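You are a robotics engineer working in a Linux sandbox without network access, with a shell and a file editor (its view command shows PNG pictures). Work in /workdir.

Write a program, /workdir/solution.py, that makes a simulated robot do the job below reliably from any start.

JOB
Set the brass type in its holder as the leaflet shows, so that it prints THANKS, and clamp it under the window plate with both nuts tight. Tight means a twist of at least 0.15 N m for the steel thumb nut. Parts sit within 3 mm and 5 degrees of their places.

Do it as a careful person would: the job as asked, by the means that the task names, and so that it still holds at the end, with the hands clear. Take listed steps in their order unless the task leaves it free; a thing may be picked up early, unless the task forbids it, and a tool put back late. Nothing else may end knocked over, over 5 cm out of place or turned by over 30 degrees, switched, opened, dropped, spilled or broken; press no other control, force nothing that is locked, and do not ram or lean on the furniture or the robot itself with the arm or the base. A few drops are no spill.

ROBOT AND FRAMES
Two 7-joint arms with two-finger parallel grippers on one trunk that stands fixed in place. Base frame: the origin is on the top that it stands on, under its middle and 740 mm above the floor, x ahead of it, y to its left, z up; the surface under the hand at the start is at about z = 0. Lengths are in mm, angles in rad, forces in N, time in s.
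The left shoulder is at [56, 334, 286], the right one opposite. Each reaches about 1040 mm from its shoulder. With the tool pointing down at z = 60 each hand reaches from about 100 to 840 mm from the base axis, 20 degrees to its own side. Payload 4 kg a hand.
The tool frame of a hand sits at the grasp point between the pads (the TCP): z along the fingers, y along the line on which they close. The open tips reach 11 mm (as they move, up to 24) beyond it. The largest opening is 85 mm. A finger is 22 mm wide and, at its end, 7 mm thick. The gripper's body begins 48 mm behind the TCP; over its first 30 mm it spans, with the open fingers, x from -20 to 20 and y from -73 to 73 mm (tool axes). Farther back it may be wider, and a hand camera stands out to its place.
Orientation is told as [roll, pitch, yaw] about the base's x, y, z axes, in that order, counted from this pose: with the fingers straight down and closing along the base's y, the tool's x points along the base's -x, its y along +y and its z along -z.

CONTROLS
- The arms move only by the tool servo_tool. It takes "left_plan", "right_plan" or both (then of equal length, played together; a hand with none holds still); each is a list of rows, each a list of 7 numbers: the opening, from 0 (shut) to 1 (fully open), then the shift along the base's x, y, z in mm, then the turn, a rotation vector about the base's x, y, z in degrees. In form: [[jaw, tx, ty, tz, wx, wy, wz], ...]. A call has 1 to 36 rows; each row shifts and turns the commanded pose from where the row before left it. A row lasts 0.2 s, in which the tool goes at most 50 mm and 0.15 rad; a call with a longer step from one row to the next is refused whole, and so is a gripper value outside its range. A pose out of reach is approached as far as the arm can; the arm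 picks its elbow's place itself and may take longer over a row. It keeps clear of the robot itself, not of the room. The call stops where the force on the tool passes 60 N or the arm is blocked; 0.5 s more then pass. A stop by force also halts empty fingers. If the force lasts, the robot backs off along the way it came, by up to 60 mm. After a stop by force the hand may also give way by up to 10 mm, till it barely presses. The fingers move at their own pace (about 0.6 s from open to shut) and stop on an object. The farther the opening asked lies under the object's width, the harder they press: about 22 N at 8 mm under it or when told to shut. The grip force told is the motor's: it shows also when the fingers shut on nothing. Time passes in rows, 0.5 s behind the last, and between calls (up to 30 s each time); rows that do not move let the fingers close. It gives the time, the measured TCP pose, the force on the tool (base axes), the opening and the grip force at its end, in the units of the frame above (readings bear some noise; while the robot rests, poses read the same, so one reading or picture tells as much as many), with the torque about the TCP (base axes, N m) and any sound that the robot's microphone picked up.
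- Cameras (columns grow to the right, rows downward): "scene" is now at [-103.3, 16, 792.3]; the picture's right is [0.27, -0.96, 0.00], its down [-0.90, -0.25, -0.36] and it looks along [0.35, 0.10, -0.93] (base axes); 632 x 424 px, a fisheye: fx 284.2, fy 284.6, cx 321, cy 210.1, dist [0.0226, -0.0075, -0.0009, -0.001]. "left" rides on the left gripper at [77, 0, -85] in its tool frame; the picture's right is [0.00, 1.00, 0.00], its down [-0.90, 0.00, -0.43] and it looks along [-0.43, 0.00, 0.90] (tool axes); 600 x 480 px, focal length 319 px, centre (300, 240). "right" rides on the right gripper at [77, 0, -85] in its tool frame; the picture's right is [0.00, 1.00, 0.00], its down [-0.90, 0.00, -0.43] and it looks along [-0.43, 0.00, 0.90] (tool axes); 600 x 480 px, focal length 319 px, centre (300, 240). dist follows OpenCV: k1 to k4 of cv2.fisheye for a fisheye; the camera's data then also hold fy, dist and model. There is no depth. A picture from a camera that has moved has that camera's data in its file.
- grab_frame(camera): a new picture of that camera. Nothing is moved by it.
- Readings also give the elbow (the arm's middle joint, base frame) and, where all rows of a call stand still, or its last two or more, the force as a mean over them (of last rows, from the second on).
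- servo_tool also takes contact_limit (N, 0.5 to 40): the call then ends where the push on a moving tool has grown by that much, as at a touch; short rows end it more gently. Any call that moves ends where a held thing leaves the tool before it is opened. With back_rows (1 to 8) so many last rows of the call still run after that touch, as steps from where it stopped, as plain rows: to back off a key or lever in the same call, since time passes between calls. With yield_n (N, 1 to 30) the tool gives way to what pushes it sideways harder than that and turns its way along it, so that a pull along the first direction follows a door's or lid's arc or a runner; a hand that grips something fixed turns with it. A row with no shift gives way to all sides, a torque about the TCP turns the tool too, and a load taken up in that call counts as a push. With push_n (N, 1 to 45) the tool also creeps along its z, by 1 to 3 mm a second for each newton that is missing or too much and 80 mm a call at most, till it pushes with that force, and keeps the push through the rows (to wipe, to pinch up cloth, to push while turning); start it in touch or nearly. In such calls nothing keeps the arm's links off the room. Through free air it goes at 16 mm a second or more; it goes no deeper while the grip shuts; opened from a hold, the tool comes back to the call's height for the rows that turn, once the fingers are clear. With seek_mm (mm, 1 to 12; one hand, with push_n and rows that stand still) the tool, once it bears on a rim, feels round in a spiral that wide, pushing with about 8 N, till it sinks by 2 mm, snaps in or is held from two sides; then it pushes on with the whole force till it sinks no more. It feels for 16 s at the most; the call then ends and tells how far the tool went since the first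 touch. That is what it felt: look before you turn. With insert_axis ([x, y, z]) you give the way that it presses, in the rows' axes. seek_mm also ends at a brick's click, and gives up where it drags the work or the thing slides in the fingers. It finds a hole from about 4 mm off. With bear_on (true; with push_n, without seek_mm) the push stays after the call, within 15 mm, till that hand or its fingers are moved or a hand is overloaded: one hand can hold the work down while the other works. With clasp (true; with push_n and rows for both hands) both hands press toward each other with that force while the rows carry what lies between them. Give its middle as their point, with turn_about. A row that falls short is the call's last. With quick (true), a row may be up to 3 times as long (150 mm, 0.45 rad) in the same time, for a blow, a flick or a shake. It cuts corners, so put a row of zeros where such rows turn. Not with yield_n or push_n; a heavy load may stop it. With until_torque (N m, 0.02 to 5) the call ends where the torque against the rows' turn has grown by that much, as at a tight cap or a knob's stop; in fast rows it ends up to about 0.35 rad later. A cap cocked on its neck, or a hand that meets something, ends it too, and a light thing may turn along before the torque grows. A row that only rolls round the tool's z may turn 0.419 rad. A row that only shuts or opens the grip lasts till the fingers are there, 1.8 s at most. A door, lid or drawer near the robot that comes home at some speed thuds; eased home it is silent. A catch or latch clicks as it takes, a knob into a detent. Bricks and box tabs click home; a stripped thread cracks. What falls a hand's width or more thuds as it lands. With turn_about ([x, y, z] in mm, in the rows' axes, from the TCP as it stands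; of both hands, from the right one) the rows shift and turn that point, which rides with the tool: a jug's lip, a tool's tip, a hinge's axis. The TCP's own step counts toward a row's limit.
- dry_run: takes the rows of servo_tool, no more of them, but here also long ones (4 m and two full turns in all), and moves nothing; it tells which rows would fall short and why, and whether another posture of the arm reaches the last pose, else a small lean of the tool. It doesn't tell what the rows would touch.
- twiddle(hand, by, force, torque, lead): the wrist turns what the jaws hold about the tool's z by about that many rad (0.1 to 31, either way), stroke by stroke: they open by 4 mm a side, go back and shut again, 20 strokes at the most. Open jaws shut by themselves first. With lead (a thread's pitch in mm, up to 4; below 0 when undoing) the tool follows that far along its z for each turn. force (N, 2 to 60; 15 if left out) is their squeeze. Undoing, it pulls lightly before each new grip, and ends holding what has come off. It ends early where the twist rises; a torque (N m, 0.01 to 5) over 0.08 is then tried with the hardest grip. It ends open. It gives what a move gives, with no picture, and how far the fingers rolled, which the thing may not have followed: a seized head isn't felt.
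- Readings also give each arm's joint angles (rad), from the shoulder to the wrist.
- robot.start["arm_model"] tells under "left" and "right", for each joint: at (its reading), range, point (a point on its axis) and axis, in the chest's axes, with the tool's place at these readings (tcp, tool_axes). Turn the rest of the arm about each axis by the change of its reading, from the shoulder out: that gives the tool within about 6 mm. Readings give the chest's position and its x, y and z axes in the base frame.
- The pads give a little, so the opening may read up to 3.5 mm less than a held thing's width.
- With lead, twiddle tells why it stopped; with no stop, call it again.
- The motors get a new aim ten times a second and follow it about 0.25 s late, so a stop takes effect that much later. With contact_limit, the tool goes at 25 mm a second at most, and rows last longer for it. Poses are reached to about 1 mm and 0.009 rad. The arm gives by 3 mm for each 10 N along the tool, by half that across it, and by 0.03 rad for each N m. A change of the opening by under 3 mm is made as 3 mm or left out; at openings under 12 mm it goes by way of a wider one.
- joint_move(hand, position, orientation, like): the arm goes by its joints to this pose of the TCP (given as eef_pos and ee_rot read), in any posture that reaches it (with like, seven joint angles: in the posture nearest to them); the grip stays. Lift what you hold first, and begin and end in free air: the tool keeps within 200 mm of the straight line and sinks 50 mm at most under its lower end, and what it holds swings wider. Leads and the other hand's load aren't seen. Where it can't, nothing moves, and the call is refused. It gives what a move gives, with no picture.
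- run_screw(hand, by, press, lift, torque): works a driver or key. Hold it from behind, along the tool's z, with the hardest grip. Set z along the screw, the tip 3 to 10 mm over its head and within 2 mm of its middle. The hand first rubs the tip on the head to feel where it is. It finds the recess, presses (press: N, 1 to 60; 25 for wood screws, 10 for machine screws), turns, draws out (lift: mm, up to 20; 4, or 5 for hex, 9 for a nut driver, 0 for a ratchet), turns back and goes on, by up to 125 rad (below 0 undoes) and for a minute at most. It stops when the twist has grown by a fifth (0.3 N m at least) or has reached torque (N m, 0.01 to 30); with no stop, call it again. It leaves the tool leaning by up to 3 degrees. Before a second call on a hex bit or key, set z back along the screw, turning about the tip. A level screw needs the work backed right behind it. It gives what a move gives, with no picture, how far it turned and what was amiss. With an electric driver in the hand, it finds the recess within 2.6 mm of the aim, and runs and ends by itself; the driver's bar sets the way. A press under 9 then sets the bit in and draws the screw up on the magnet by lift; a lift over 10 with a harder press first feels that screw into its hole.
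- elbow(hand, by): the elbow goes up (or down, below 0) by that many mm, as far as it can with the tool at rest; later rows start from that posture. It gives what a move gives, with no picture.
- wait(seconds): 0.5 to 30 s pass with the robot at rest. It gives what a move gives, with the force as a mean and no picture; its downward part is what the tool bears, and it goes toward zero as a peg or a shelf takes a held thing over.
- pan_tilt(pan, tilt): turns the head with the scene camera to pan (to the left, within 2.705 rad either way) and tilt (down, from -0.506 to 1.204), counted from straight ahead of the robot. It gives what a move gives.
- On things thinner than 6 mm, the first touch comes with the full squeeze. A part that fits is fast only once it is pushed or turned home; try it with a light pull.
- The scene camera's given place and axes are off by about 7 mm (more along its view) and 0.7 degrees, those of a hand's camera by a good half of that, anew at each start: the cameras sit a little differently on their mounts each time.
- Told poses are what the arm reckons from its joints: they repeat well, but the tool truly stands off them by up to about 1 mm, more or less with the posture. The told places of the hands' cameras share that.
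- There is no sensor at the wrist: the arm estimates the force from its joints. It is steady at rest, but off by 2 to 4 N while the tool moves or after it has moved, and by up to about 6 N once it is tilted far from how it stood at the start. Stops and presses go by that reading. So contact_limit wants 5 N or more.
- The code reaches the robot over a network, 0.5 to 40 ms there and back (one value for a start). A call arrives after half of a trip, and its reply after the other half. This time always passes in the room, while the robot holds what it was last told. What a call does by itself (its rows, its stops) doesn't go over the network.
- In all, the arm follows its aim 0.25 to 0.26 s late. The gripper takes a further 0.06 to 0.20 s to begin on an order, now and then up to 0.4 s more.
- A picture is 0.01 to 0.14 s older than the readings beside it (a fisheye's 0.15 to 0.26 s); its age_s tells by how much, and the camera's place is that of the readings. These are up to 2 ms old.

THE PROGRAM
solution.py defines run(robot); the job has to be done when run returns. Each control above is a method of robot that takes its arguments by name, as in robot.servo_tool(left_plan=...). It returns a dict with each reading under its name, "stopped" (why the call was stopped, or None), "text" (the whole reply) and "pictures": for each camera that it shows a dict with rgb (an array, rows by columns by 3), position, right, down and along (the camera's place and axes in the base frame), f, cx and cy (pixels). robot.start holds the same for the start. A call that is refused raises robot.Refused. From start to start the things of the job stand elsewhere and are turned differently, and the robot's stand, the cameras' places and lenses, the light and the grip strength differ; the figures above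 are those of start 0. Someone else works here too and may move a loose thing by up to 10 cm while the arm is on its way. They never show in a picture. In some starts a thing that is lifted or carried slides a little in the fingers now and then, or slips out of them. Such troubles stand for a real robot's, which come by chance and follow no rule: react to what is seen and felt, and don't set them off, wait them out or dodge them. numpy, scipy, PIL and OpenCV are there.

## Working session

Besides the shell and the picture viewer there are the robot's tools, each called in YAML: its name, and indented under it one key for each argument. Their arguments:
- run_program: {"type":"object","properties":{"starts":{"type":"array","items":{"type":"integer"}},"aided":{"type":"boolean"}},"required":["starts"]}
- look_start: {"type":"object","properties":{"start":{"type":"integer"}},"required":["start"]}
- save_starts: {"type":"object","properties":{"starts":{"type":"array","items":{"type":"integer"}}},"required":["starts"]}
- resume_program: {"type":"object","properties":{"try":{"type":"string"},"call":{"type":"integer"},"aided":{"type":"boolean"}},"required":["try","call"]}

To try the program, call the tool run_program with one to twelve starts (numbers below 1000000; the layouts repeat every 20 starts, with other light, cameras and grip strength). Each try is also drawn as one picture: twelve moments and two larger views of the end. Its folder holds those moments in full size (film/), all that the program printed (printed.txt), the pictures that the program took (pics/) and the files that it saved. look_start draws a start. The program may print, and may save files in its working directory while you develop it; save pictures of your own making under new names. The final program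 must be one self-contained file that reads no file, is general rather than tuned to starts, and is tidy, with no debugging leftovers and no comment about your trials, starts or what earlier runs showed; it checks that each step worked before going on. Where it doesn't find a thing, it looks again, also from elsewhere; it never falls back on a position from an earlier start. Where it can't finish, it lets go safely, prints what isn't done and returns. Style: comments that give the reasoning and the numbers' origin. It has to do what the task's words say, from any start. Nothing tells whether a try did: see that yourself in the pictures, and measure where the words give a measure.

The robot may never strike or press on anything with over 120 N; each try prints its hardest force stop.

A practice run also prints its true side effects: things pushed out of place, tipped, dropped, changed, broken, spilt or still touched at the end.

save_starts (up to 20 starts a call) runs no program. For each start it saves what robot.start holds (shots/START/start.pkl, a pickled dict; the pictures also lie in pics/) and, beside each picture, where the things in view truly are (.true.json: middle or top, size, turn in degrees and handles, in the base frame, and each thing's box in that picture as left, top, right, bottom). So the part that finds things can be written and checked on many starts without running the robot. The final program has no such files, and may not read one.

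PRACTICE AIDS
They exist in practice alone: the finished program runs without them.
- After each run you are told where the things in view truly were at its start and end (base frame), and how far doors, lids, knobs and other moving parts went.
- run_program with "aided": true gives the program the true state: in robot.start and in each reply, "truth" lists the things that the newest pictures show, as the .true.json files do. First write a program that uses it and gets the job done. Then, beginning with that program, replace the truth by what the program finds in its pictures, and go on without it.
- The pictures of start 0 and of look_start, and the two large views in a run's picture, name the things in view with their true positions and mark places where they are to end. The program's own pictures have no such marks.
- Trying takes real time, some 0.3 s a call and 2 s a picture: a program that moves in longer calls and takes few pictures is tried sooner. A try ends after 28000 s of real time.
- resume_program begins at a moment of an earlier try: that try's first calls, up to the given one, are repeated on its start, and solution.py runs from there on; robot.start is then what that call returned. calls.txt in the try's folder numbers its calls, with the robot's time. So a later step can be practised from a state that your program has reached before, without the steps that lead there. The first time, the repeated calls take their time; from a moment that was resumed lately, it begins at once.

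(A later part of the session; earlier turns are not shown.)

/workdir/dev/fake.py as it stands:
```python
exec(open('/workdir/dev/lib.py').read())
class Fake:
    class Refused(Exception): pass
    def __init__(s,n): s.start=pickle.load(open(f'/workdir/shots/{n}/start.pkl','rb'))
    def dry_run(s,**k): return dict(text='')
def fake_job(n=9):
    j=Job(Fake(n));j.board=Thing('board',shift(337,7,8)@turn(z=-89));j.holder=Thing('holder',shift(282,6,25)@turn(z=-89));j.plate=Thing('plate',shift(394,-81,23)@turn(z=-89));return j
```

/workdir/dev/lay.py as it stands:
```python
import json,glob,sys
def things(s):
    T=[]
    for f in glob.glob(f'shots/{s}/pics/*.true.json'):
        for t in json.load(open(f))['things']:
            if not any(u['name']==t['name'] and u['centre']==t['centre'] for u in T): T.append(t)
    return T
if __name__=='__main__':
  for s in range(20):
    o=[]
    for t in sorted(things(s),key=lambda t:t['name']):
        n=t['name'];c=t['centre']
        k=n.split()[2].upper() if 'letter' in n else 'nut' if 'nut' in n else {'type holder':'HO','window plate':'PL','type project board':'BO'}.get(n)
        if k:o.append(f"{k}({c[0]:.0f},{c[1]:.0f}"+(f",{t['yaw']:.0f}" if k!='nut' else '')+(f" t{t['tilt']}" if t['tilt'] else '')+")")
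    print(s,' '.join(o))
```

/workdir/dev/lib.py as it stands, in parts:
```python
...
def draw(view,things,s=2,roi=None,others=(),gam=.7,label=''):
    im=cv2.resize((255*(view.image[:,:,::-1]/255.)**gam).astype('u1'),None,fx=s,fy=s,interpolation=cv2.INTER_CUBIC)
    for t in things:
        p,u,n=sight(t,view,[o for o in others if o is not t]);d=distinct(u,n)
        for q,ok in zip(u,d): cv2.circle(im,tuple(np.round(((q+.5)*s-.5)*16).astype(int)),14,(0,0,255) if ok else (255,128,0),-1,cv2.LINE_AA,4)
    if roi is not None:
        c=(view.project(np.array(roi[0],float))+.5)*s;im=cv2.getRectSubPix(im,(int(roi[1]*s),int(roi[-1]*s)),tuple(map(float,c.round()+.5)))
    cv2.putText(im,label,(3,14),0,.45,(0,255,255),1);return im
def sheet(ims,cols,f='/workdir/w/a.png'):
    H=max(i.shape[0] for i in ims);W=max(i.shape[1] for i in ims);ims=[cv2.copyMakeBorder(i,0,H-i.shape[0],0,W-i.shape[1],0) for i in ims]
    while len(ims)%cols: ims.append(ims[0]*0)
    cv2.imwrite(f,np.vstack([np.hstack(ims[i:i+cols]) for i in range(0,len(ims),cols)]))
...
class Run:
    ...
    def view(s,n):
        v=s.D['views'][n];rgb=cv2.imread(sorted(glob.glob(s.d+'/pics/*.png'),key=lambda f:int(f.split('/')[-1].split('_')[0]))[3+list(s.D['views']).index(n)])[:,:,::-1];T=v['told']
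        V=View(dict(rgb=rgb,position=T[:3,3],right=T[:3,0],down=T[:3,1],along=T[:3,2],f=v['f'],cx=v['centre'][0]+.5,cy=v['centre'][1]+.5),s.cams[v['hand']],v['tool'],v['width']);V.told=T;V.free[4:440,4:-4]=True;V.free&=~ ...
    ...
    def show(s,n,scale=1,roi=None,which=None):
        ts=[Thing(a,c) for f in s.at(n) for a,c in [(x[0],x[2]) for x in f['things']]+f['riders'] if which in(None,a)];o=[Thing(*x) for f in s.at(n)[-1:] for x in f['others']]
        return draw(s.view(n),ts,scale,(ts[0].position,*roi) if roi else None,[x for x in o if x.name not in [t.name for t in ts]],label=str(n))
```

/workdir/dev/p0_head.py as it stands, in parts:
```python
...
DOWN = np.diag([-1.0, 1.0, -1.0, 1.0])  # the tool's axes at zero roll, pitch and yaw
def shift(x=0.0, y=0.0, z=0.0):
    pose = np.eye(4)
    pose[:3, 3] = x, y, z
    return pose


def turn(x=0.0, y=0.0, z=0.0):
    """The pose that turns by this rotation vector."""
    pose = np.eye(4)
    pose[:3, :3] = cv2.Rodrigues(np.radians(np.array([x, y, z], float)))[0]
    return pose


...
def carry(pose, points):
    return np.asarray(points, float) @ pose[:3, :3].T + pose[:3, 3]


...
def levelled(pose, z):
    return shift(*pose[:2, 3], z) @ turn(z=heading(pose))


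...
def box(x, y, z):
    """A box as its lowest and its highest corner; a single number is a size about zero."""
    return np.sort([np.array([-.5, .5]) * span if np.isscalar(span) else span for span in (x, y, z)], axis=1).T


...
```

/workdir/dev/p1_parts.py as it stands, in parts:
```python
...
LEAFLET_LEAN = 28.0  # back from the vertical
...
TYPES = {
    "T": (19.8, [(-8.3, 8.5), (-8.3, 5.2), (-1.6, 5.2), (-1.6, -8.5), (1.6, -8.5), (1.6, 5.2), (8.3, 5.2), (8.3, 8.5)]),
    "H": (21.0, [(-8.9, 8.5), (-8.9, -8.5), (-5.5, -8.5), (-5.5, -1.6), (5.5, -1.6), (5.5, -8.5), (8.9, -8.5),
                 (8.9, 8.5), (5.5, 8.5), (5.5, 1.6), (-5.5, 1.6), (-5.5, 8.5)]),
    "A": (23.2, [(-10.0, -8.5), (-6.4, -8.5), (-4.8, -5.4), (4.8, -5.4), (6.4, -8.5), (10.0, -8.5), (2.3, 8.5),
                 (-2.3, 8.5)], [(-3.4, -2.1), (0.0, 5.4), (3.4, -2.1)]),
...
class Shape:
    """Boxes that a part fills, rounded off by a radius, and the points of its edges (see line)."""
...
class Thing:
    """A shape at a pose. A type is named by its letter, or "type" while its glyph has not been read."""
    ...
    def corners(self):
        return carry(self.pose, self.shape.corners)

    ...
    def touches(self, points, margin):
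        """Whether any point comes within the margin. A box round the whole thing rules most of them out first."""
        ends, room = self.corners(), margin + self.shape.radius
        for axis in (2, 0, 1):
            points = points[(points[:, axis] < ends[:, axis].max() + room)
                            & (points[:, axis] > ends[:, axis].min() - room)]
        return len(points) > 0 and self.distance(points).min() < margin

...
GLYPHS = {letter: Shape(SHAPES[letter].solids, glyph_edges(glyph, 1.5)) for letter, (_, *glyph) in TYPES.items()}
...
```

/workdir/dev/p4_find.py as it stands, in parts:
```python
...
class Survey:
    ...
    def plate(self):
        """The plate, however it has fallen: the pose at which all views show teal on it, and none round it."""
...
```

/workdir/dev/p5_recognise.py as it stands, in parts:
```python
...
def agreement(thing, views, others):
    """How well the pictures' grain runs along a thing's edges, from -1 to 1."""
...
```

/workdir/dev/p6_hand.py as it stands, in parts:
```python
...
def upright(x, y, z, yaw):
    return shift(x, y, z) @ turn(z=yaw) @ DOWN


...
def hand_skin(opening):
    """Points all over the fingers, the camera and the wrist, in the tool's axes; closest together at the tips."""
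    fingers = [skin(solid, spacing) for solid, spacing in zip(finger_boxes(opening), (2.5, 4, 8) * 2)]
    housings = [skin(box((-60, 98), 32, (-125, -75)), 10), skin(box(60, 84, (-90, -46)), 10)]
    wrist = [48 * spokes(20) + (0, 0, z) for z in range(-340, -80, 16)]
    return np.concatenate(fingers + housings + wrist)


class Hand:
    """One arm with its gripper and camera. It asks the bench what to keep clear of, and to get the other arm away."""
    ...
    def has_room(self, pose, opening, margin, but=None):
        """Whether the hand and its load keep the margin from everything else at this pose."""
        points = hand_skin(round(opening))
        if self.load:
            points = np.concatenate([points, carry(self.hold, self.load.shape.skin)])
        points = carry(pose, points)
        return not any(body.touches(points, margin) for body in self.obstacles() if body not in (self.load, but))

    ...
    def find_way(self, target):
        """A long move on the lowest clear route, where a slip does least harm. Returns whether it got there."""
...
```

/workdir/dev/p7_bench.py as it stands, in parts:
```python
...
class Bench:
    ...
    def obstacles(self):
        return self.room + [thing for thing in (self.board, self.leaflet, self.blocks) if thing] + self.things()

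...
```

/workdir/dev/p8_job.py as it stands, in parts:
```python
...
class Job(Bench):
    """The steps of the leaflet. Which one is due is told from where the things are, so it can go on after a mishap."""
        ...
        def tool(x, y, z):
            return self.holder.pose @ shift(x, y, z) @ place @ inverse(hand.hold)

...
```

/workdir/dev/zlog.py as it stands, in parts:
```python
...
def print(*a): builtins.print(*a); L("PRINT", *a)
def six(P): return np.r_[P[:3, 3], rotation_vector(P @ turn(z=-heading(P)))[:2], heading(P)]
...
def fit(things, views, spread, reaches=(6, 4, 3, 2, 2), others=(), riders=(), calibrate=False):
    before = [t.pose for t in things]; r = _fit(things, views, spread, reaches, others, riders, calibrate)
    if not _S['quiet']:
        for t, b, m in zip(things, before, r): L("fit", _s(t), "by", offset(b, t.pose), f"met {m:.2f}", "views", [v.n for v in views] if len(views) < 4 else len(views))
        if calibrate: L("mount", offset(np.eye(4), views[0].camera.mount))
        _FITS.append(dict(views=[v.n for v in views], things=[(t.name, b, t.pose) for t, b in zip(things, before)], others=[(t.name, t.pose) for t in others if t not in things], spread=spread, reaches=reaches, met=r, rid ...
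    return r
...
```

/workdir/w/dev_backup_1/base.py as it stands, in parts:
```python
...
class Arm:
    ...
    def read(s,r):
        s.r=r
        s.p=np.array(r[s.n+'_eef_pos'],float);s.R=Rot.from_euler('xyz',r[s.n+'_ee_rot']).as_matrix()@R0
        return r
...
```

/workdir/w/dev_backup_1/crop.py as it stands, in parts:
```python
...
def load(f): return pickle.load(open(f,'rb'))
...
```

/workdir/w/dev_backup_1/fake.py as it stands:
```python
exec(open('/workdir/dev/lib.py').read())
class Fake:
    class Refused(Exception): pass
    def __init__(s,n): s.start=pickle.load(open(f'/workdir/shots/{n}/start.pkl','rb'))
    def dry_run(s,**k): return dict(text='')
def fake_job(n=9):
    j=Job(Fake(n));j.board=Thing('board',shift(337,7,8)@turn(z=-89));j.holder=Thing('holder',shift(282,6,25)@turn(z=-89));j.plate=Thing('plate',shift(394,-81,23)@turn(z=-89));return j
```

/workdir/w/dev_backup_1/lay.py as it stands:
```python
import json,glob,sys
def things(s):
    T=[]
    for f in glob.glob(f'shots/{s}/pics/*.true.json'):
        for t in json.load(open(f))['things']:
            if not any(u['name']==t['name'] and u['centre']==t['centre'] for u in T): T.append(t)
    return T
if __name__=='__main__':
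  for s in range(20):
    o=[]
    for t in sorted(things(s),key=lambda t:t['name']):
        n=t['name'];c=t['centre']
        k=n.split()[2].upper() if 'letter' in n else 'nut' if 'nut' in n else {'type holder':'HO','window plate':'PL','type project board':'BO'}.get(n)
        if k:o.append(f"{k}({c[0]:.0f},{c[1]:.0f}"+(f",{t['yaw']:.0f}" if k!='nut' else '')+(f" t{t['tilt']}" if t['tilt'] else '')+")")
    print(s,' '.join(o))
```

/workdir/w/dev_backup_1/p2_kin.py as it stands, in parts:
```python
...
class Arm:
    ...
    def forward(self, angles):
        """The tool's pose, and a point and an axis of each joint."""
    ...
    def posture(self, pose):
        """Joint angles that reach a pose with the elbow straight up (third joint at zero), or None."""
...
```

```bash
cd /workdir; F='dry \|> confirm\|> sight\|> release\|< choose\|> choose'; for n in 13 19; do echo "=== $n"; grep -v "$F" runs/025_start$n/log.txt | grep -A14 "have not got" | cut -c1-200 | grep -v glide | head -14; done; grep -v "$F" runs/025_start14/log.txt | grep "recognise\|pick_up\|PRINT" | sed -n 1,40p | cut -c1-170; python3 dev/lay.py | sed -n '13p;15p'
```

```text
=== 13
[ 155    262   233] PRINT While trying to set the T: the fingers have not got the T.
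[ 155    262   233] > recover T[346.1   38.56  19.    -0.02   0.07  92.11] False
[ 155    262   233]  > get_clear
[ 157    264   235]  > take_stock T[346.1   38.56  19.    -0.02   0.07  92.11] False
[ 157    264   235]   > find_stray T[346.1   38.56  19.    -0.02   0.07  92.11]
[ 157    264   235]    > examine type [346.1   38.56  16.  ]
[ 166    284   259]     recognise [160, 163, 166] None
[ 179    309   284]     recognise [169, 174, 179] None
[ 179    309   284]   > survey ((260,150,280,0),(260,230,300,90),(260,30,300,90),(270,100,280,180))
[ 197    361   323]   > find_large_parts .
[ 197    361   324]    > find_again plate[ 400.29 -145.26   23.06   -0.08   -0.28  -88.57] (plate[ 400.78 -146.45   20.72    0.62   -3.01   91.63],plate[ 400.29 -145.26   23.06   -0.08   -0.28  -88.57
[ 206    372   334]     fit plate[ 400.15 -145.59   22.95    0.07   -0.28   91.37] by [ 0.9   0.5   2.25  2.74  0.48 -0.26] met 0.98 views [200, 203, 206]
[ 206    372   334]    < find_again [ 400.15 -145.59   22.95    0.07   -0.28  -88.63]
[ 206    372   334]    > find_again holder[287.92 -57.98  25.     0.01   0.16 -88.52] (holder[287.92 -57.98  25.     0.01   0.16 -88.52],holder[289. -59.  25.   0.   0.  92.])
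=== 19
[ 233    373   369] PRINT While trying to set the K: the fingers have not got the K.
[ 233    373   369] > recover K[ 326.48  -41.77   18.97   -0.1     0.   -113.19] False
[ 233    373   369]  > get_clear
[ 235    375   371]  > take_stock K[ 326.48  -41.77   18.97   -0.1     0.   -113.19] False
[ 235    375   371]   > find_stray K[ 326.48  -41.77   18.97   -0.1     0.   -113.19]
[ 235    375   371]    > examine type [326.48 -41.77  16.  ]
[ 244    384   386]     recognise [238, 241, 244] None
[ 255    413   411]     recognise [247, 252, 255] None
[ 255    413   411]   > survey ((260,150,280,0),(260,230,300,90),(260,30,300,90),(270,100,280,180))
[ 273    469   448]   > find_large_parts .
[ 273    469   449]    > find_again plate[ 344.43 -204.79   22.89    0.05   -0.47  -89.88] (plate[ 345.07 -206.24   20.55   -0.31   -2.6    89.94],plate[ 344.43 -204.79   22.89    0.05   -0.47  -89.88
[ 282    482   458]     fit plate[ 344.17 -204.86   22.95    0.03    0.24   90.08] by [ 1.37  0.8   2.45  2.84 -0.34  0.14] met 0.98 views [276, 279, 282]
[ 282    482   458]    < find_again [ 344.17 -204.86   22.95    0.03    0.24  -89.92]
[ 282    482   458]    > find_again holder[ 234.57 -114.44   25.22   -0.02    0.01  -89.93] (holder[ 234.57 -114.44   25.22   -0.02    0.01  -89.93],holder[ 233. -115.   25.    0.    0.   90.])
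[  68    129   115]     recognise [58, 63, 68] K[ 480.04  -29.29   18.03    0.04   -0.07 -106.71]
[  81    145   129]     recognise [71, 76, 81] T[472.92  45.98  18.32   0.05   0.05 126.45]
[  90    162   144]     recognise [84, 87, 90] N[487.67 137.95  18.87  -0.02  -0.01 -19.66]
[  99    180   159]     recognise [93, 96, 99] Y[428.81 170.2   18.31  -0.    -0.05 -89.25]
[ 108    199   175]     recognise [102, 105, 108] L[233.6  176.11  18.98   0.01  -0.06 -86.25]
[ 117    214   190]     recognise [111, 114, 117] S[478.38 213.75  18.63   0.04   0.02 -52.39]
[ 126    232   204]     recognise [120, 123, 126] A[409.53 252.17  19.16  -0.     0.03 -48.4 ]
[ 135    252   231]     recognise [129, 132, 135] type[166.62 252.24  10.68  -4.03 -92.47 177.86]
[ 146    274   258]     recognise [140, 143, 146] nut[ 260.6  -269.     13.14   -0.01   -0.03   -0.  ]
[ 155    286   271]     recognise [149, 152, 155] nut[ 482.72 -128.1    12.27   -0.     -0.02   -0.  ]
[ 157    286   272]  > pick_up T[472.92  45.98  19.     0.     0.   126.45] left grip[ -3.1    0.    22.87   0.     0.   180.  ]w22.0 34.00
[ 177    325   313]   > pick_up type[166.62 252.24  10.8   -4.03 -92.47 177.86] left grip[ -16.28    0.    -16.9    -0.   -120.      0.  ]w30.0 42.00
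[ 184    336   322] PRINT While trying to set the H: there is no clear way to put the type down.
[ 198    369   361]     recognise [192, 195, 198] type[167.6  251.75   9.97   0.    -0.04  -2.63]
[ 209    384   374]   > pick_up type[167.6  251.75  11.     0.     0.    -2.63] left grip[  3.62  -0.    23.78   0.    30.   180.  ]w22.0 34.00
[ 215    397   384] PRINT While trying to set the H: the fingers have not got the type.
[ 226    421   408]     recognise [220, 223, 226] type[167.48 251.52  10.79   0.06  -0.05  -1.84]
[ 237    436   420]   > pick_up type[167.48 251.52  11.     0.     0.    -1.84] left grip[  3.62  -0.    23.78   0.    30.   180.  ]w22.0 34.00
[ 243    448   429] PRINT While trying to set the H: the fingers have not got the type.
[ 254    473   452]     recognise [248, 251, 254] type[167.39 251.82  10.18  -0.05  -0.03  -1.78]
[ 302    555   517]   > pick_up type[167.39 251.82  11.     0.     0.    -1.78] right grip[  0.     0.    22.87   0.     0.   180.  ]w22.0 34.00
[ 308    564   524] PRINT While trying to set the H: the fingers have not got the type.
[ 319    578   543]     recognise [313, 316, 319] type[167.34 252.2    9.33   0.03  -0.01  -0.83]
[ 366    678   612]   > pick_up type[167.34 252.2   11.     0.     0.    -0.83] left grip[  3.62  -0.    23.78   0.    30.   180.  ]w22.0 34.00
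[ 372    690   619] PRINT While trying to set the H: the fingers have not got the type.
[ 383    714   643]     recognise [377, 380, 383] type[166.71 252.5   10.17  -0.05  -0.04  -1.17]
[ 430    794   708]   > pick_up type[166.71 252.5   11.     0.     0.    -1.17] right grip[ 0.    0.   19.45  0.    0.   90.  ]w20.5 26.50
[ 451    823   745]      recognise [445, 448, 451] type[320.78 200.49  17.39  -0.02  -0.01   0.87]
[ 453    823   749]   > pick_up type[320.78 200.49  19.     0.     0.     0.87] right grip[ 0.    0.   19.45  0.    0.   90.  ]w20.5 32.50
[ 474    857   780]      recognise [468, 471, 474] type[321.01 161.    17.68 -69.03 163.66  45.4 ]
[ 476    857   785]   > pick_up type[321.01 161.    19.56 -69.03 163.66  45.4 ] right grip[ -13.29    0.    -20.79   -0.   -135.      0.  ]w30.0 42.00
[ 503    912   839]      recognise [497, 500, 503] type[321.2  199.92  18.59 179.37   5.54   5.01]
[ 506    939   867]   > pick_up type[321.2  199.92  19.11 179.37   5.54   5.01] left grip[ 13.29   0.   -20.79   0.   135.     0.  ]w30.0 42.00
[ 529    992   923]      recognise [523, 526, 529] type[319.97 159.77  17.09  -0.13  -0.02  91.35]
[ 531    992   926]   > pick_up type[319.97 159.77  19.     0.     0.    91.35] left grip[ 0.    0.   19.45  0.    0.   90.  ]w20.5 32.50
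[ 552   1037   964]      recognise [546, 549, 552] type[319.79 200.44  18.89   1.2   91.91  -0.92]
[ 554   1037   970]   > pick_up type[319.79 200.44  18.65   1.2   91.91  -0.92] left grip[-19.11   0.    19.15  -0.   -60.   180.  ]w22.0 34.00
[ 579   1098  1019]      recognise [573, 576, 579] H[320.34 160.3   18.17   0.04  -0.03  90.37]
[ 581   1098  1019]  > pick_up H[320.34 160.3   19.     0.     0.   -89.63] left grip[ -2.5    0.    22.87   0.     0.   180.  ]w22.0 34.00
[ 600   1118  1044]  > pick_up A[409.53 252.17  19.     0.     0.   -48.4 ] left grip[-1.4   0.   22.87  0.    0.    0.  ]w22.0 34.00
12 A(317,224,-62) H(20,205,132) K(392,-2,89) L(184,126,-86) N(388,56,147) S(244,144,140) T(410,-70,-114) Y(379,120,-89) nut(172,-198) nut(432,-202) HO(234,-65,-90) BO(289,-65,-90) PL(344,-155,-90)
14 A(410,252,-48) H(166,252,178 t90) K(480,-29,-107) L(234,176,-86) N(488,138,161) S(479,214,-51) T(473,46,127) Y(429,170,-89) nut(261,-269) nut(483,-128) HO(279,-1,-77) BO(339,-15,-90) PL(394,-105,-90)
```

```bash
cd /workdir; cat > w/v1.py <<'E'
exec(open('/workdir/dev/lib.py').read())
ims=[]
for d,ns in (('13',[152]),('19',[230])):
    R=Run('025_start'+d)
    for n in ns: ims.append(R.show(n,2,(300,200)))
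R=Run('025_start14')
print([n for n in R.D['views'] if 160<n<245])
for n in [179,180,181,191,192,193,194,195,196,197,198,199,200,212]:
    if n in R.D['views']:
        v=R.view(n);ims.append(draw(v,[],3,((168,251,11),200,133),label=str(n)))
        print(n,[(t['name'],t['centre'],t['tilt'],t['yaw']) for t in v.truth if abs(t['centre'][0]-168)<20 and abs(t['centre'][1]-251)<20])
sheet(ims,3)
E
python3 w/v1.py
```

```text
[164, 167, 169, 175, 180, 192, 195, 198, 201, 204, 207, 212, 220, 223, 226, 229, 232, 235, 240]
180 [('brass letter h type', [166.0, 252.0, 11.0], 90, 178.0)]
192 [('brass letter h type', [167.0, 252.0, 11.0], 90, 177.0)]
195 [('brass letter h type', [167.0, 252.0, 11.0], 90, 177.0)]
198 [('brass letter h type', [167.0, 252.0, 11.0], 90, 177.0)]
212 [('brass letter h type', [167.0, 252.0, 11.0], 90, 177.0)]
```

View /workdir/w/a.png

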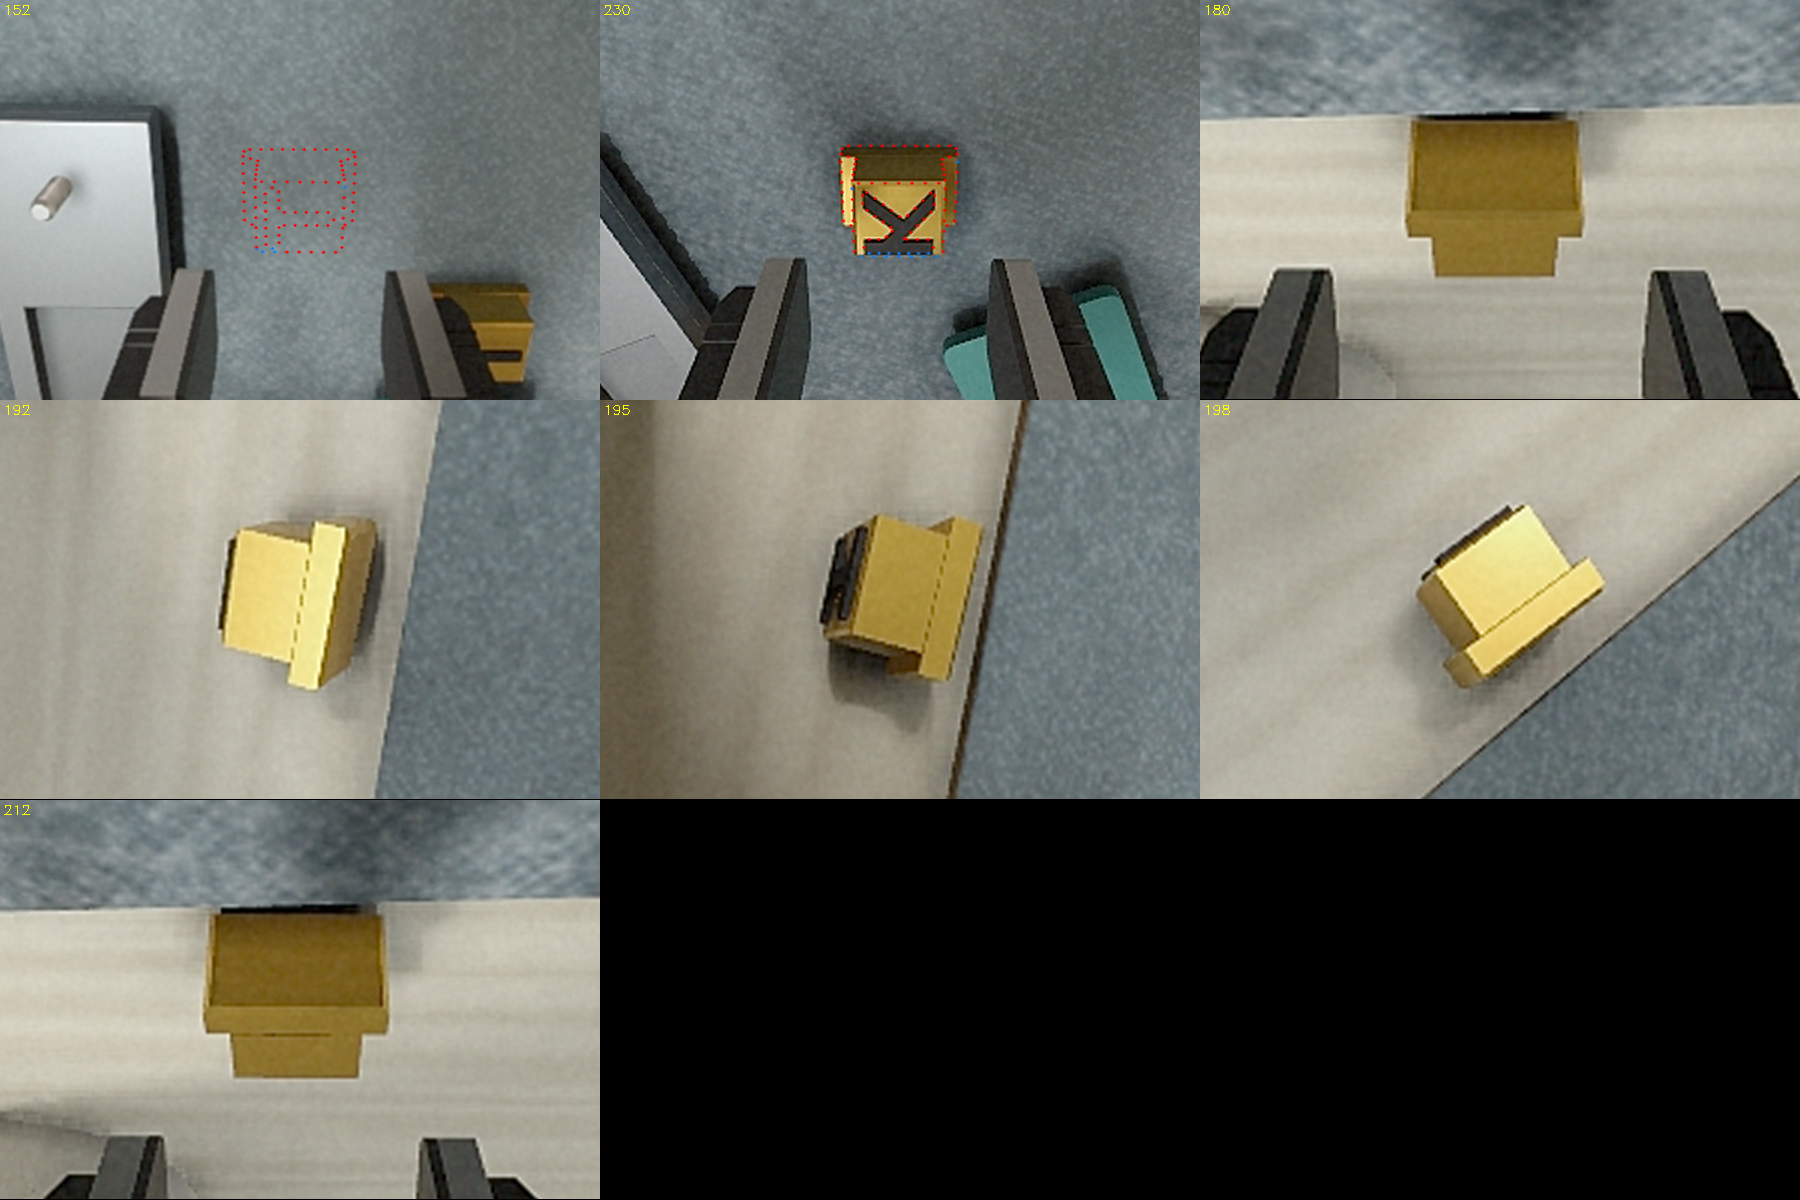

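```bash
cd /workdir; cat dev/p3_fit.py; cat w/r1.py; cat dev/cases.py
```

```text
# ---------------------------------------------------------------- pictures and fitting

def finger_reach(opening):
    """How far the tips stand beyond the TCP: the fingers swing on 57 mm links (fitted to touches on the board)."""
    return np.sqrt(57.0 ** 2 - (opening / 2 - 4.9) ** 2) - 32.3


def finger_boxes(opening):
    """Pad, backing and linkage of both fingers, in the tool's axes, as outlined in the hand camera's picture."""
    half, tip = opening / 2, finger_reach(opening)
    return [solid for side in (-1, 1) for solid in (
        box(22, (side * half, side * (half + 7.5)), (tip - 37.5, tip)),
        box(16, (side * half, side * (half + 13.5)), (tip - 45, tip - 6)),
        box(40, (side * (half - 1), side * min(half + 50, 73)), (-100, tip - 39)))]


class Camera:
    """What has been learned about a hand's camera."""

    def __init__(self, picture, tool):
        # Its place is reckoned from the tool's: the place told with each picture strays from that by up to 1 mm.
        self.place = inverse(tool) @ pose_of(picture["position"], [picture[key] for key in ("right", "down", "along")])
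        self.mount = np.eye(4)  # from where it is said to be to where it is
        self.bias = np.eye(4)  # from the base frame as its arm reckons it to the one that both arms share
        self.felt = np.zeros(2, np.float32)  # the tint of the board's felt, which takes out the colour cast


class View:
    """A picture from a hand's camera."""

    def __init__(self, picture, camera, tool, opening):
        self.camera = camera
        self.image = picture["rgb"].astype(np.float32)
        self.told = inverse(camera.bias) @ tool @ camera.place
        self.focal = picture["f"]
        self.centre = np.array([picture["cx"], picture["cy"]]) - 0.5  # pixels are counted from their middles here
        self.free = np.zeros(self.image.shape[:2], bool)
        self.free[4:440, 4:-4] = True  # the palm covers the rows below
        self.free &= ~self.silhouette(tool, finger_boxes(opening), 0.5)

    @property
    def pose(self):
        return self.camera.bias @ self.told @ self.camera.mount

    @property
    def eye(self):
        return self.pose[:3, 3]

    def project(self, points):
        local = carry(inverse(self.pose), points)
        return self.centre + self.focal * local[..., :2] / np.maximum(local[..., 2:], 1.0)

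    def shows(self, pixels):
        """Which pixels lie in the picture and clear of the hand."""
        columns, rows = np.moveaxis(np.clip(pixels.round(), 0, np.array(self.free.shape[::-1]) - 1).astype(int), -1, 0)
        return self.free[rows, columns]

    def silhouette(self, pose, solids, margin=0.0):
        """The pixels that these boxes cover."""
        mask = np.zeros(self.free.shape, np.uint8)
        for solid in solids:
            pixels = self.project(carry(pose, corners(solid + [[-margin], [margin]])))
            cv2.fillConvexPoly(mask, cv2.convexHull((16 * pixels).astype(np.int32)), 1, shift=4)
        return mask > 0

    def beside(self, things, margin):
        """The pixels that show none of these things."""
        return ~np.any([~self.free] + [self.silhouette(one.pose, one.shape.solids, margin) for one in things], axis=0)

    def tint(self):
        """Log of red and of blue over green, less the felt's: shade and exposure drop out of it."""
        logs = np.log(blur(self.image, 0.7) + 4)
        return logs[..., ::2] - logs[..., 1:2] - self.camera.felt

    def brass(self):
        """Brass lacks blue (tint -1 or less; the table's is -0.16) but not red. Its glints are a pale yellow."""
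        red, blue = np.moveaxis(self.tint(), -1, 0)
        glint = (self.image[..., :2].min(-1) > 225) & (blue < -0.25)
        return (blue < -0.65) & (red > 0) | glint

    def grain(self):
        """The direction of the edges, as a doubled angle so that the sign of the contrast drops out."""
        right, down = (cv2.Sobel(blur(self.image, 0.8), -1, *order, scale=1 / 8) for order in ((1, 0), (0, 1)))
        field = np.dstack([np.sum(right ** 2 - down ** 2, -1), np.sum(2 * right * down, -1)])
        return blur(field / (np.sum(right ** 2 + down ** 2, -1)[..., None] + 6.0 ** 2), 1.0)


def blur(image, sigma):
    return cv2.GaussianBlur(image.astype(np.float32), (0, 0), sigma)


def sample(image, pixels, method=cv2.INTER_LINEAR):
    return cv2.remap(image, pixels.astype(np.float32), None, method, borderMode=cv2.BORDER_REPLICATE)


def sight(thing, view, others=()):
    """The edge points that a view shows: where they are on the thing and in the picture, and their normals there."""
    points, tangents, *facings = np.moveaxis(thing.shape.edges, 1, 0)
    eye, world = view.eye, carry(thing.pose, points)
    pixels = view.project(world)
    seen = view.shows(pixels) & (np.sum((carry(inverse(thing.pose), eye) - points) * facings, axis=-1).max(0) >= 0)
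    for body in (thing, *others):
        seen[seen] = ~body.hides(eye, world[seen])
    points, pixels = points[seen], pixels[seen]
    along = unit(view.project(carry(thing.pose, points + 0.1 * tangents[seen])) - pixels)
    return points, pixels, along[:, ::-1] * (1, -1)


def distinct(pixels, normals):
    """Which edge points have no other edge running within 2.5 pixels of them; such pairs blur into one."""
    apart = pixels[:, None] - pixels
    across = abs(np.sum(apart * normals[:, None], axis=-1))
    near = np.sum(apart ** 2, axis=-1) < 7 ** 2
    return ~(near & (across > 0.8) & (across < 2.5) & (abs(normals @ normals.T) > 0.97)).any(1)


def find_edges(view, pixels, normals, reach):
    """The strongest colour step along each normal, the nearer the better: its distance in pixels and its height."""
    steps = np.arange(-reach - 1, reach + 1.01, 0.5)
    lines = pixels[:, None] + steps[:, None] * normals[:, None]
    aside = (normals[:, ::-1] * (1, -1))[:, None]
    profile = sum(sample(view.image, lines + shift_by * aside, cv2.INTER_CUBIC) for shift_by in (-1.3, 0, 1.3)) / 3
    slope, steps = np.linalg.norm(profile[:, 2:] - profile[:, :-2], axis=-1), steps[1:-1]
    before, here, after = slope[:, :-2], slope[:, 1:-1], slope[:, 2:]
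    peaks = np.where((here >= before) & (here > after), here, 0)
    best = np.arange(len(pixels)), np.argmax(np.sqrt(peaks) * np.exp(-0.5 * (steps[1:-1] / reach) ** 2), axis=1)
    vertex = 0.25 * (before - after)[best] / np.minimum((before - 2 * here + after)[best], -1e-6)
    return steps[1:-1][best[1]] + vertex, peaks[best]


def fit(things, views, spread, reaches=(6, 4, 3, 2, 2), others=(), riders=(), calibrate=False):
    """Moves things till their edges lie on those in the views; with calibrate, also the camera on its mount.

    spread tells how far they may be off, along and about their own axes; reaches, how many pixels are searched in
    each round. Riders move as one with a single thing and add their edges to it. Returns for each thing the share
    of its edge points in view that were met within a pixel.
    """
    if not views:
        raise Trouble(f"there is no clear view of the {things[0].name}")
    camera = views[0].camera
    priors = [thing.pose for thing in things] + [camera.mount]
    mount_spread = np.array([5, 5, 8, 0.6, 0.6, 0.6]) * (1 if calibrate else 1e-5)  # a good half of 7 mm and 0.7 deg
    stiffness = np.r_[np.tile(spread, len(things)), mount_spread] ** -2.0
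    for reach in reaches:
        rows, misses, owners = [np.zeros((0, len(stiffness)))], [[]], [[]]
        for (index, thing), rider, view in itertools.product(enumerate(things), (None, *riders), views):
            member = rider or thing
            points, pixels, normals = sight(member, view, [body for body in others if body is not member])
            keep = distinct(pixels, normals)
            if not keep.any():
                continue
            points = carry(inverse(thing.pose) @ member.pose, points[keep])
            pixels, normals = pixels[keep], normals[keep]
            miss, height = find_edges(view, pixels, normals, reach)
            relative = inverse(view.pose) @ thing.pose
            local = carry(relative, points)
            slope = np.c_[normals, -np.sum(normals * local[:, :2], axis=1) / local[:, 2]] * view.focal / local[:, 2:]
            pull = slope @ relative[:3, :3]
            row = np.zeros((len(points), len(stiffness)))
            row[:, 6 * index:6 * index + 6] = np.c_[pull, np.radians(np.cross(points, pull))]
            row[:, -6:] = -np.c_[slope, np.radians(np.cross(local, slope))]
            rows.append(row)
            misses.append(np.where(height > 3, miss, 1e3))  # a lower step is just grain
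            owners.append(np.full(len(points), index))
        rows, misses, owners = np.concatenate(rows), np.concatenate(misses), np.concatenate(owners)
        poses = [thing.pose for thing in things] + [camera.mount]
        drift, step = np.concatenate(list(map(offset, priors, poses))), np.zeros(len(stiffness))
        for width in (0.6, 0.4, 0.25, 0.25):  # ever less heed is paid to the points that stay off
            weights = (reach / 2) ** -2 / (1 + ((misses - rows @ step) / (width * reach)) ** 2)
            step = np.linalg.solve(rows.T @ (rows * weights[:, None]) + np.diag(stiffness),
                                   rows.T @ (weights * misses) - stiffness * drift)
        for thing, change in zip(things, step.reshape(-1, 6)):
            thing.pose = moved(thing.pose, change)
        for rider in riders:
            rider.pose = things[0].pose @ inverse(poses[0]) @ rider.pose
        if calibrate:
            camera.mount = moved(camera.mount, step[-6:])
    met = abs(misses - rows @ step) < 1
    return [np.sum(met & (owners == index)) / max(20, np.sum(owners == index)) for index in range(len(things))]
exec(open('/workdir/dev/lib.py').read());exec(open('/workdir/dev/cases.py').read())
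table=Thing('table',np.eye(4),Shape([box(4000,4000,(-100,0))]))
def board_of(lab):
    return None
_signs=signs;LAST={}
def stud_cases():
    for d in sorted(glob.glob('/workdir/runs/017*')):
        R=Run(d);k=0
        for f in R.fits:
            if [t[0] for t in f['things']]==['nut','plate']:
                vs=[R.view(n) for n in f['views']];P=f['things'][0][2];ts=[t for v in vs for t in v.truth if 'nut' in t['name']]
                k+=1
                if k>6: break
                yield f"{d[-1]}:{vs[0].n}",'nut',P[:3,3]+(3,-2,0),vs,min(ts,key=lambda t:np.linalg.norm(np.array(t['centre'])-P[:3,3])),[Thing(*x) for x in f['others'] if x[0]!='nut']
def score(th,vs,others):
    return fit([Thing(th.name,th.pose)],vs,(1e-3,)*6,(2,),others)[0]+signs(th,vs,others)
mode=sys.argv[1]
if mode=='stud': cases=stud_cases()
elif mode=='neg2': cases=((l,n,s+o,v,None,ot) for l,n,s,v,t,ot in list(stud_cases())[::2] for H in [[x for x in ot if x.name=='holder'][0].pose] for sg in [np.sign(offset(H,shift(*s))[0])] for o in [H[:3,:3]@(-sg*x,y,0) for x,y in((35,10),(60,0))])
elif mode=='neg': cases=((l,'nut',s+(o if n=='nut' else 0),v,None,[]) for l,n,s,v,t in list(run_cases('017_start[0345]'))[::2] for o in [np.array([30,25,0])])
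else: cases=(c+([],) for c in itertools.chain(old_cases(mode),run_cases('017*',mode)))
for lab,name,spot,vs,t,others in cases:
    t0=time.time();th=recognise(name,np.array(spot,float),vs,others,[table])
    if th is None: print(lab,'NONE',t and (t['name'],t['centre'],t['tilt']),flush=True);continue
    err=np.linalg.norm(th.position-t['centre']) if t else 99;tl=tilt(th.pose);dt=abs(min(tl,180-tl)-min(t['tilt'],180-t['tilt'])) if t else 99
    print(lab,th.name,f'score {score(th,vs,others):.2f} err {err:.1f} dt {dt:.1f} tilt {tl:.0f} z {th.position[2]:.1f} {time.time()-t0:.0f}s','BAD' if err>2.5 or dt>6 else '',flush=True)
# recognition cases: (label, name, spot, views, truth or None)
import re
def old_cases(only=None):
    M=pickle.load(open('/workdir/w/mounts.pkl','rb'));rng=np.random.default_rng(0)
    for f in RUNS:
        s,V,cams=loadrun(f);S=Survey([v for k,v in V.items() if '_S' in k],[]);S.balance()
        for h in cams: cams[h].mount=M[s,h]
        for k in [k for k in V if '_O' in k and k.endswith('_0')]:
            vs=[V[k],V[k[:-1]+'1']];ts=[t for t in vs[1].truth if t['name']==vs[1].target]
            if not ts: continue
            t=min(ts,key=lambda t:np.linalg.norm(np.array(t['centre'])-vs[1].tool[:3,3]));nut='nut' in t['name'];e=rng.normal(0,4,2)
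            if only in(None,'nut' if nut else 'type'): yield f'{s}{k}','nut' if nut else 'type',np.r_[np.array(t['centre'][:2])+e,13 if nut else 18],vs,t
def run_cases(pattern,only=None):
    for d in sorted(glob.glob(f'/workdir/runs/{pattern}')):
        R=Run(d)
        for line in open(d+'/log.txt'):
            m=re.search(r'> examine (\w+) [\[(]([^\])]*)',line)
            if m: name,spot=m[1],np.array(m[2].replace(',',' ').split(),float)
            m=re.search(r'recognise (\[[^\]]*\])',line)
            if m and only in(None,name):
                vs=[R.view(n) for n in eval(m[1])];ts=[t for v in vs for t in v.truth if ('nut' if name=='nut' else 'letter') in t['name'] and np.linalg.norm(np.array(t['centre'][:2])-spot[:2])<45]
                yield f"{d.split('/')[-1].replace('_start','.')}:{vs[0].n}",name,spot,vs,min(ts,key=lambda t:np.linalg.norm(np.array(t['centre'][:2])-spot[:2]),default=None)
```

```bash
cd /workdir; cat > w/c1.py <<'E'
exec(open('/workdir/dev/lib.py').read())
rows=[]
for s in (11,13,14,15,16,17,18,19):
    R=Run(f'025_start{s}')
    for f in R.fits:
        if len(f['views'])>3: continue
        vs=[R.view(n) for n in f['views']];others=[Thing(*x) for x in f['others']]
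        for (name,b,p),met in zip(f['things'],f['met']):
            if vs[0].load and vs[0].load[0]==name: kind='load'
            else: kind='free'
            th=Thing(name,p,GLYPHS.get(name) if kind=='load' else None)
            a=agreement(th,vs,others)
            neg=(0,0)
            if kind=='free' and name not in('holder','plate') and len(vs)==1:
                t2=Thing(name,shift(*(vs[0].tool[:3,0]*40*(1,1,0)))@p)
                m=fit([t2],vs,(3,3,.3,.3,.3,5),(8,6,4,3,2,2),others)[0];neg=m,agreement(t2,vs,others)
            rows.append((s,f['views'][0],kind,'type' if name in TYPES else name,len(vs),met,a,*neg))
pickle.dump(rows,open('w/c1.pkl','wb'))
for key in sorted({r[2:5] for r in rows}):
    rr=[r for r in rows if r[2:5]==key];A=np.array([r[5:] for r in rr])
    print(key,len(rr),'met',np.percentile(A[:,0],(0,10,50)),'agree',np.percentile(A[:,1],(0,10,50)),'neg',A[:,2].max().round(2),A[:,3].max().round(2))
    for r in sorted(rr,key=lambda r:r[6])[:3]: print('     ',r[:2],np.array(r[5:7]))
E
timeout 560 python3 w/c1.py
```

```text
('free', 'holder', 1) 195 met [0.63 0.76 0.97] agree [-0.14  0.    0.68] neg 0.0 0.0
      (15, 315) [ 0.67 -0.14]
      (14, 722) [ 0.74 -0.13]
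      (13, 361) [ 0.71 -0.1 ]
('free', 'holder', 3) 61 met [0.6  0.73 0.82] agree [0.12 0.15 0.35] neg 0.0 0.0
      (11, 736) [0.75 0.12]
      (18, 549) [0.8  0.13]
      (17, 337) [0.78 0.14]
('free', 'nut', 1) 35 met [0.57 0.71 0.83] agree [0.08 0.43 0.5 ] neg 0.79 0.24
      (18, 1285) [0.57 0.08]
      (18, 982) [0.6  0.09]
      (18, 825) [0.68 0.09]
('free', 'nut', 3) 37 met [0.26 0.31 0.81] agree [0.04 0.05 0.51] neg 0.0 0.0
      (18, 1053) [0.27 0.04]
      (18, 590) [0.26 0.04]
      (18, 1199) [0.28 0.05]
('free', 'plate', 1) 16 met [0.81 0.86 0.93] agree [0.69 0.71 0.76] neg 0.0 0.0
      (16, 533) [0.93 0.69]
      (11, 695) [0.94 0.71]
      (18, 326) [0.89 0.72]
('free', 'plate', 3) 64 met [0.83 0.89 0.93] agree [0.43 0.47 0.64] neg 0.0 0.0
      (11, 736) [0.89 0.43]
      (11, 758) [0.86 0.44]
      (15, 382) [0.97 0.44]
('free', 'type', 1) 131 met [0.6  0.76 0.88] agree [-0.01  0.41  0.6 ] neg 0.82 0.31
      (13, 152) [ 0.6  -0.01]
      (11, 280) [0.7 0.2]
      (11, 442) [0.7  0.21]
('free', 'type', 3) 60 met [0.77 0.82 0.87] agree [0.48 0.54 0.62] neg 0.0 0.0
      (18, 301) [0.85 0.48]
      (16, 508) [0.82 0.49]
      (11, 666) [0.86 0.49]
('load', 'nut', 1) 41 met [0.86 0.88 0.91] agree [0.36 0.37 0.42] neg 0.0 0.0
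      (17, 308) [0.87 0.36]
      (16, 643) [0.91 0.37]
      (15, 370) [0.98 0.37]
('load', 'plate', 1) 25 met [0.9  0.92 0.96] agree [0.63 0.64 0.69] neg 0.0 0.0
      (11, 684) [0.92 0.63]
      (16, 526) [0.96 0.64]
      (18, 319) [0.99 0.64]
('load', 'type', 1) 144 met [0.69 0.8  0.96] agree [0.25 0.49 0.56] neg 0.0 0.0
      (19, 177) [0.77 0.25]
      (16, 195) [0.86 0.39]
      (11, 197) [0.93 0.43]
```

```bash
cd /workdir; awk '/^\[ 636/{f=1} f' runs/025_start18/log.txt | grep "examine\|PRINT\|pick_up\|slack\|survey" | cut -c1-150 | sed -n 1,40p
```

```text
[ 645   1288  1314]    > examine nut [230.  48.  35.]
[ 663   1324  1346]  > slack nut[231.49  46.48  35.     0.    -0.   -88.73]
[ 674   1344  1361] PRINT While trying to tighten the second nut: the nut is not on its stud.
[ 674   1344  1361]    > examine nut [231.49  46.56  35.  ]
[ 692   1378  1392]   > survey ((260,150,280,0),(260,230,300,90),(260,30,300,90),(270,100,280,180))
[ 718   1448  1447]    > examine nut [230.  48.  35.]
[ 736   1477  1473]  > slack nut[231.73  46.2   35.    -0.     0.   -88.85]
[ 747   1494  1485] PRINT While trying to tighten the second nut: the nut is not on its stud.
[ 747   1494  1485]    > examine nut [231.63  46.92  35.  ]
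[ 765   1522  1510]   > survey ((260,150,280,0),(260,230,300,90),(260,30,300,90),(270,100,280,180))
[ 791   1583  1557]    > examine nut [230.  48.  35.]
[ 809   1620  1587]  > slack nut[231.41  46.4   35.     0.     0.   -88.7 ]
[ 820   1639  1601]  < slack 0.55
[ 822   1639  1611]   > pick_up nut[ 231.09   46.46   35.52   33.68  176.7  -112.92] right grip[  8.28 -14.35 -17.65 103.92  60.   120.  ]w22.0 34.00
[ 828   1663  1624] PRINT While trying to put the second nut on: the fingers have not got the nut.
[ 830   1665  1626]    > examine nut [230.13  46.74  35.  ]
[ 848   1692  1651]   > survey ((260,150,280,0),(260,230,300,90),(260,30,300,90),(270,100,280,180))
[ 875   1762  1704]    > examine nut [230.  48.  35.]
[ 893   1791  1729]  > slack nut[231.71  46.61  35.     0.     0.   -88.91]
[ 904   1808  1742] PRINT While trying to tighten the second nut: the nut is not on its stud.
[ 904   1808  1742]    > examine nut [231.73  46.15  35.  ]
[ 922   1836  1767]   > survey ((260,150,280,0),(260,230,300,90),(260,30,300,90),(270,100,280,180))
[ 948   1893  1813]    > examine nut [230.  48.  35.]
[ 966   1930  1844]  > slack nut[231.56  46.54  35.    -0.    -0.   -88.74]
[ 977   1949  1859]  < slack -0.06
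[ 979   1949  1869]   > pick_up nut[ 231.4    46.38   34.97   52.12  172.17 -124.95] right grip[  8.67 -15.02 -18.1  103.92  60.   120.  ]w22.0 34.00
[ 985   1973  1881] PRINT While trying to put the second nut on: the fingers have not got the nut.
[ 987   1975  1883]    > examine nut [230.27  46.9   35.  ]
[1005   2001  1907]   > survey ((260,150,280,0),(260,230,300,90),(260,30,300,90),(270,100,280,180))
[1032   2072  1959]    > examine nut [230.  46.  35.]
[1050   2102  1984]  > slack nut[231.59  46.39  35.     0.     0.   -88.88]
[1061   2119  1997] PRINT While trying to tighten the second nut: the nut is not on its stud.
[1061   2119  1997]    > examine nut [231.38  45.8   35.  ]
[1079   2148  2022]   > survey ((260,150,280,0),(260,230,300,90),(260,30,300,90),(270,100,280,180))
[1105   2206  2070]    > examine nut [232.  48.  35.]
[1123   2243  2102]  > slack nut[231.53  46.82  35.    -0.     0.   -88.75]
[1134   2263  2118] PRINT While trying to tighten the second nut: the nut is not on its stud.
[1134   2263  2118]    > examine nut [231.36  45.85  35.  ]
[1152   2298  2147]   > survey ((260,150,280,0),(260,230,300,90),(260,30,300,90),(270,100,280,180))
[1178   2367  2200]    > examine nut [232.  48.  35.]
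```

```bash
cd /workdir; cat > w/rt.py <<'E'
exec(open('/workdir/dev/fake.py').read())
import re
def world(s,run='025'):
    j=Job(Fake(s));R=Run(f'{run}_start{s}')
    j.parts=[]
    for t in true_things(s):
        n=t['name'];P=shift(*t['centre'])@turn(z=t['yaw'])
        if 'letter' in n: j.parts.append(Thing(n.split()[2].upper(),P))
        elif 'nut' in n: j.parts.append(Thing('nut',P))
        elif n=='type holder': j.holder=Thing('holder',levelled(P,25))
        elif n=='window plate': j.plate=Thing('plate',levelled(P,23))
        elif n=='type project board': j.board=Thing('board',levelled(P,8))
    j.blocks=Thing('blocks',j.plate.pose)
    j.leaflet=Thing("leaflet",shift(j.board.corners()[:,0].max()+40,0,0)@turn(y=LEAFLET_LEAN-90),Shape([box((-300,310),1400,(-300,0))]))
    for h in j.hands:
        h.make_way=lambda:None
        def swing(pose,h=h):
            h.angles=h.arm.posture(pose);h.pose=h.aim=pose;print('     swing',six(pose@DOWN),np.degrees(h.angles).round());return True
        h.swing=swing
    return j,R
def place(h,pose,width=85):
    h.pose=h.aim=pose;h.angles=h.arm.posture(pose);h.width=width
def why(self,stops):
    angles=self.angles
    for k,stop in enumerate(stops):
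        goal=self.arm.posture(stop)
        if goal is None: return f'stop {k} unreachable'
        count=int(np.degrees(abs(goal - angles) @ (1, 1, 1, 1, 0.5, 0.5, 0.2)) / 2) + 2
        for i,between in enumerate(np.linspace(angles, goal, count)[1:]):
            pose=self.arm.forward(between)[0]
            leeway = min(np.linalg.norm((pose - end)[:3, 3]) for end in (self.pose, stops[-1]))
            m=min(8, leeway / 5 - 1)
            if not self.has_room(pose,self.width,m):
                return f'leg {k} {i}/{count} hits',[b.name for b in self.obstacles() if b is not self.load and b.touches(carry(pose,hand_skin(round(self.width))),m)],pose[:3,3]
            if pose[2, 3] < min(self.pose[2, 3], stops[-1][2, 3], 100) - 10: return f'leg {k} dips',pose[:3,3]
        angles=goal
    return 'ok'
if __name__=='__main__':
    j,R=world(12);h=j.hands[0]
    v=R.D['views'][126];place(h,v['tool']);print(v['hand'],six(h.pose@DOWN),np.degrees(h.angles).round())
    ric=Hand.route_is_clear
    def r(self,stops): print('   ',len(stops),why(self,stops));return ric(self,stops)
    Hand.route_is_clear=r
    print(h.find_way(upright(330,400,500,60)))
    for n in (116,119): v=R.D['views'][n];print(v['hand'],six(v['tool']@DOWN),np.degrees(h.arm.posture(v['tool'])).round())
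E
python3 w/rt.py; sed -n 125,135p runs/025_start12/calls.txt | cut -c1-250; grep -A6 "^\[ 119" runs/025_start12/log.txt | cut -c1-200
```

```text
left [-50.38 211.5   92.3    6.27 -26.51 157.43] [ 148.   26.    0.  134.   12.   46. -136.]
    1 ('leg 0 24/174 hits', ['mast'], array([-25.35, 133.64, 127.62]))
    3 stop 1 unreachable
    3 stop 1 unreachable
    3 stop 1 unreachable
    2 ('leg 0 24/151 hits', ['mast'], array([-39.11, 132.93, 134.54]))
    2 ('leg 0 20/92 hits', ['mast'], array([ -4.17, 153.04, 103.61]))
    3 ('leg 0 20/92 hits', ['mast'], array([ -4.17, 153.04, 103.61]))
    5 ('leg 1 20/88 hits', ['mast'], array([ -0.79, 153.82, 150.46]))
False
left [  33.72  151.6   115.9     8.68   14.38 -123.28] [  77.   13.    0.  141.  -19.   39. -117.]
left [ -24.48  166.5   105.7    -0.96  -21.97 -116.68] [141.  19.   0. 139.  22.  41. 136.]
125 225.2 s joint_move
126 225.2 s grab_frame
127 225.8 s dry_run
128 226.3 s dry_run
129 226.8 s dry_run
130 227.2 s dry_run
131 227.6 s dry_run
132 228.0 s dry_run
133 228.4 s dry_run
134 228.9 s dry_run
135 229.4 s dry_run
```

```bash
cd /workdir; for d in $(ls -d runs/*/ | awk -F_ '!s[$1]++'); do grep -h -i "upright while\|upright(.*heading\|# .*upright" $d/solution.py | grep -v "hub\|hands\b" | sed "s|^|$d |" | cut -c1-220; done | sort -k2 -u | head -20; grep -c "slipped" runs/02[0-5]*/printed.txt | grep -v ":0"
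```

```text
runs/024_start5/                 self.travel(upright(*pose[:3, 3] + (0, 0, 15), heading(pose @ DOWN)))
runs/010_start1/             return upright(310, np.clip(pose[1, 3], -220, 220), max(pose[2, 3], 170), heading(pose @ DOWN))
runs/025_start10/         """Takes the load to about this pose; returns whether there was a way. The hand is upright while it travels."""
runs/025_start10/         stops = [upright(*pose[:3, 3] + (0, 0, 15), heading(pose @ DOWN))
runs/025_start15/printed.txt:1
runs/025_start18/printed.txt:2
```

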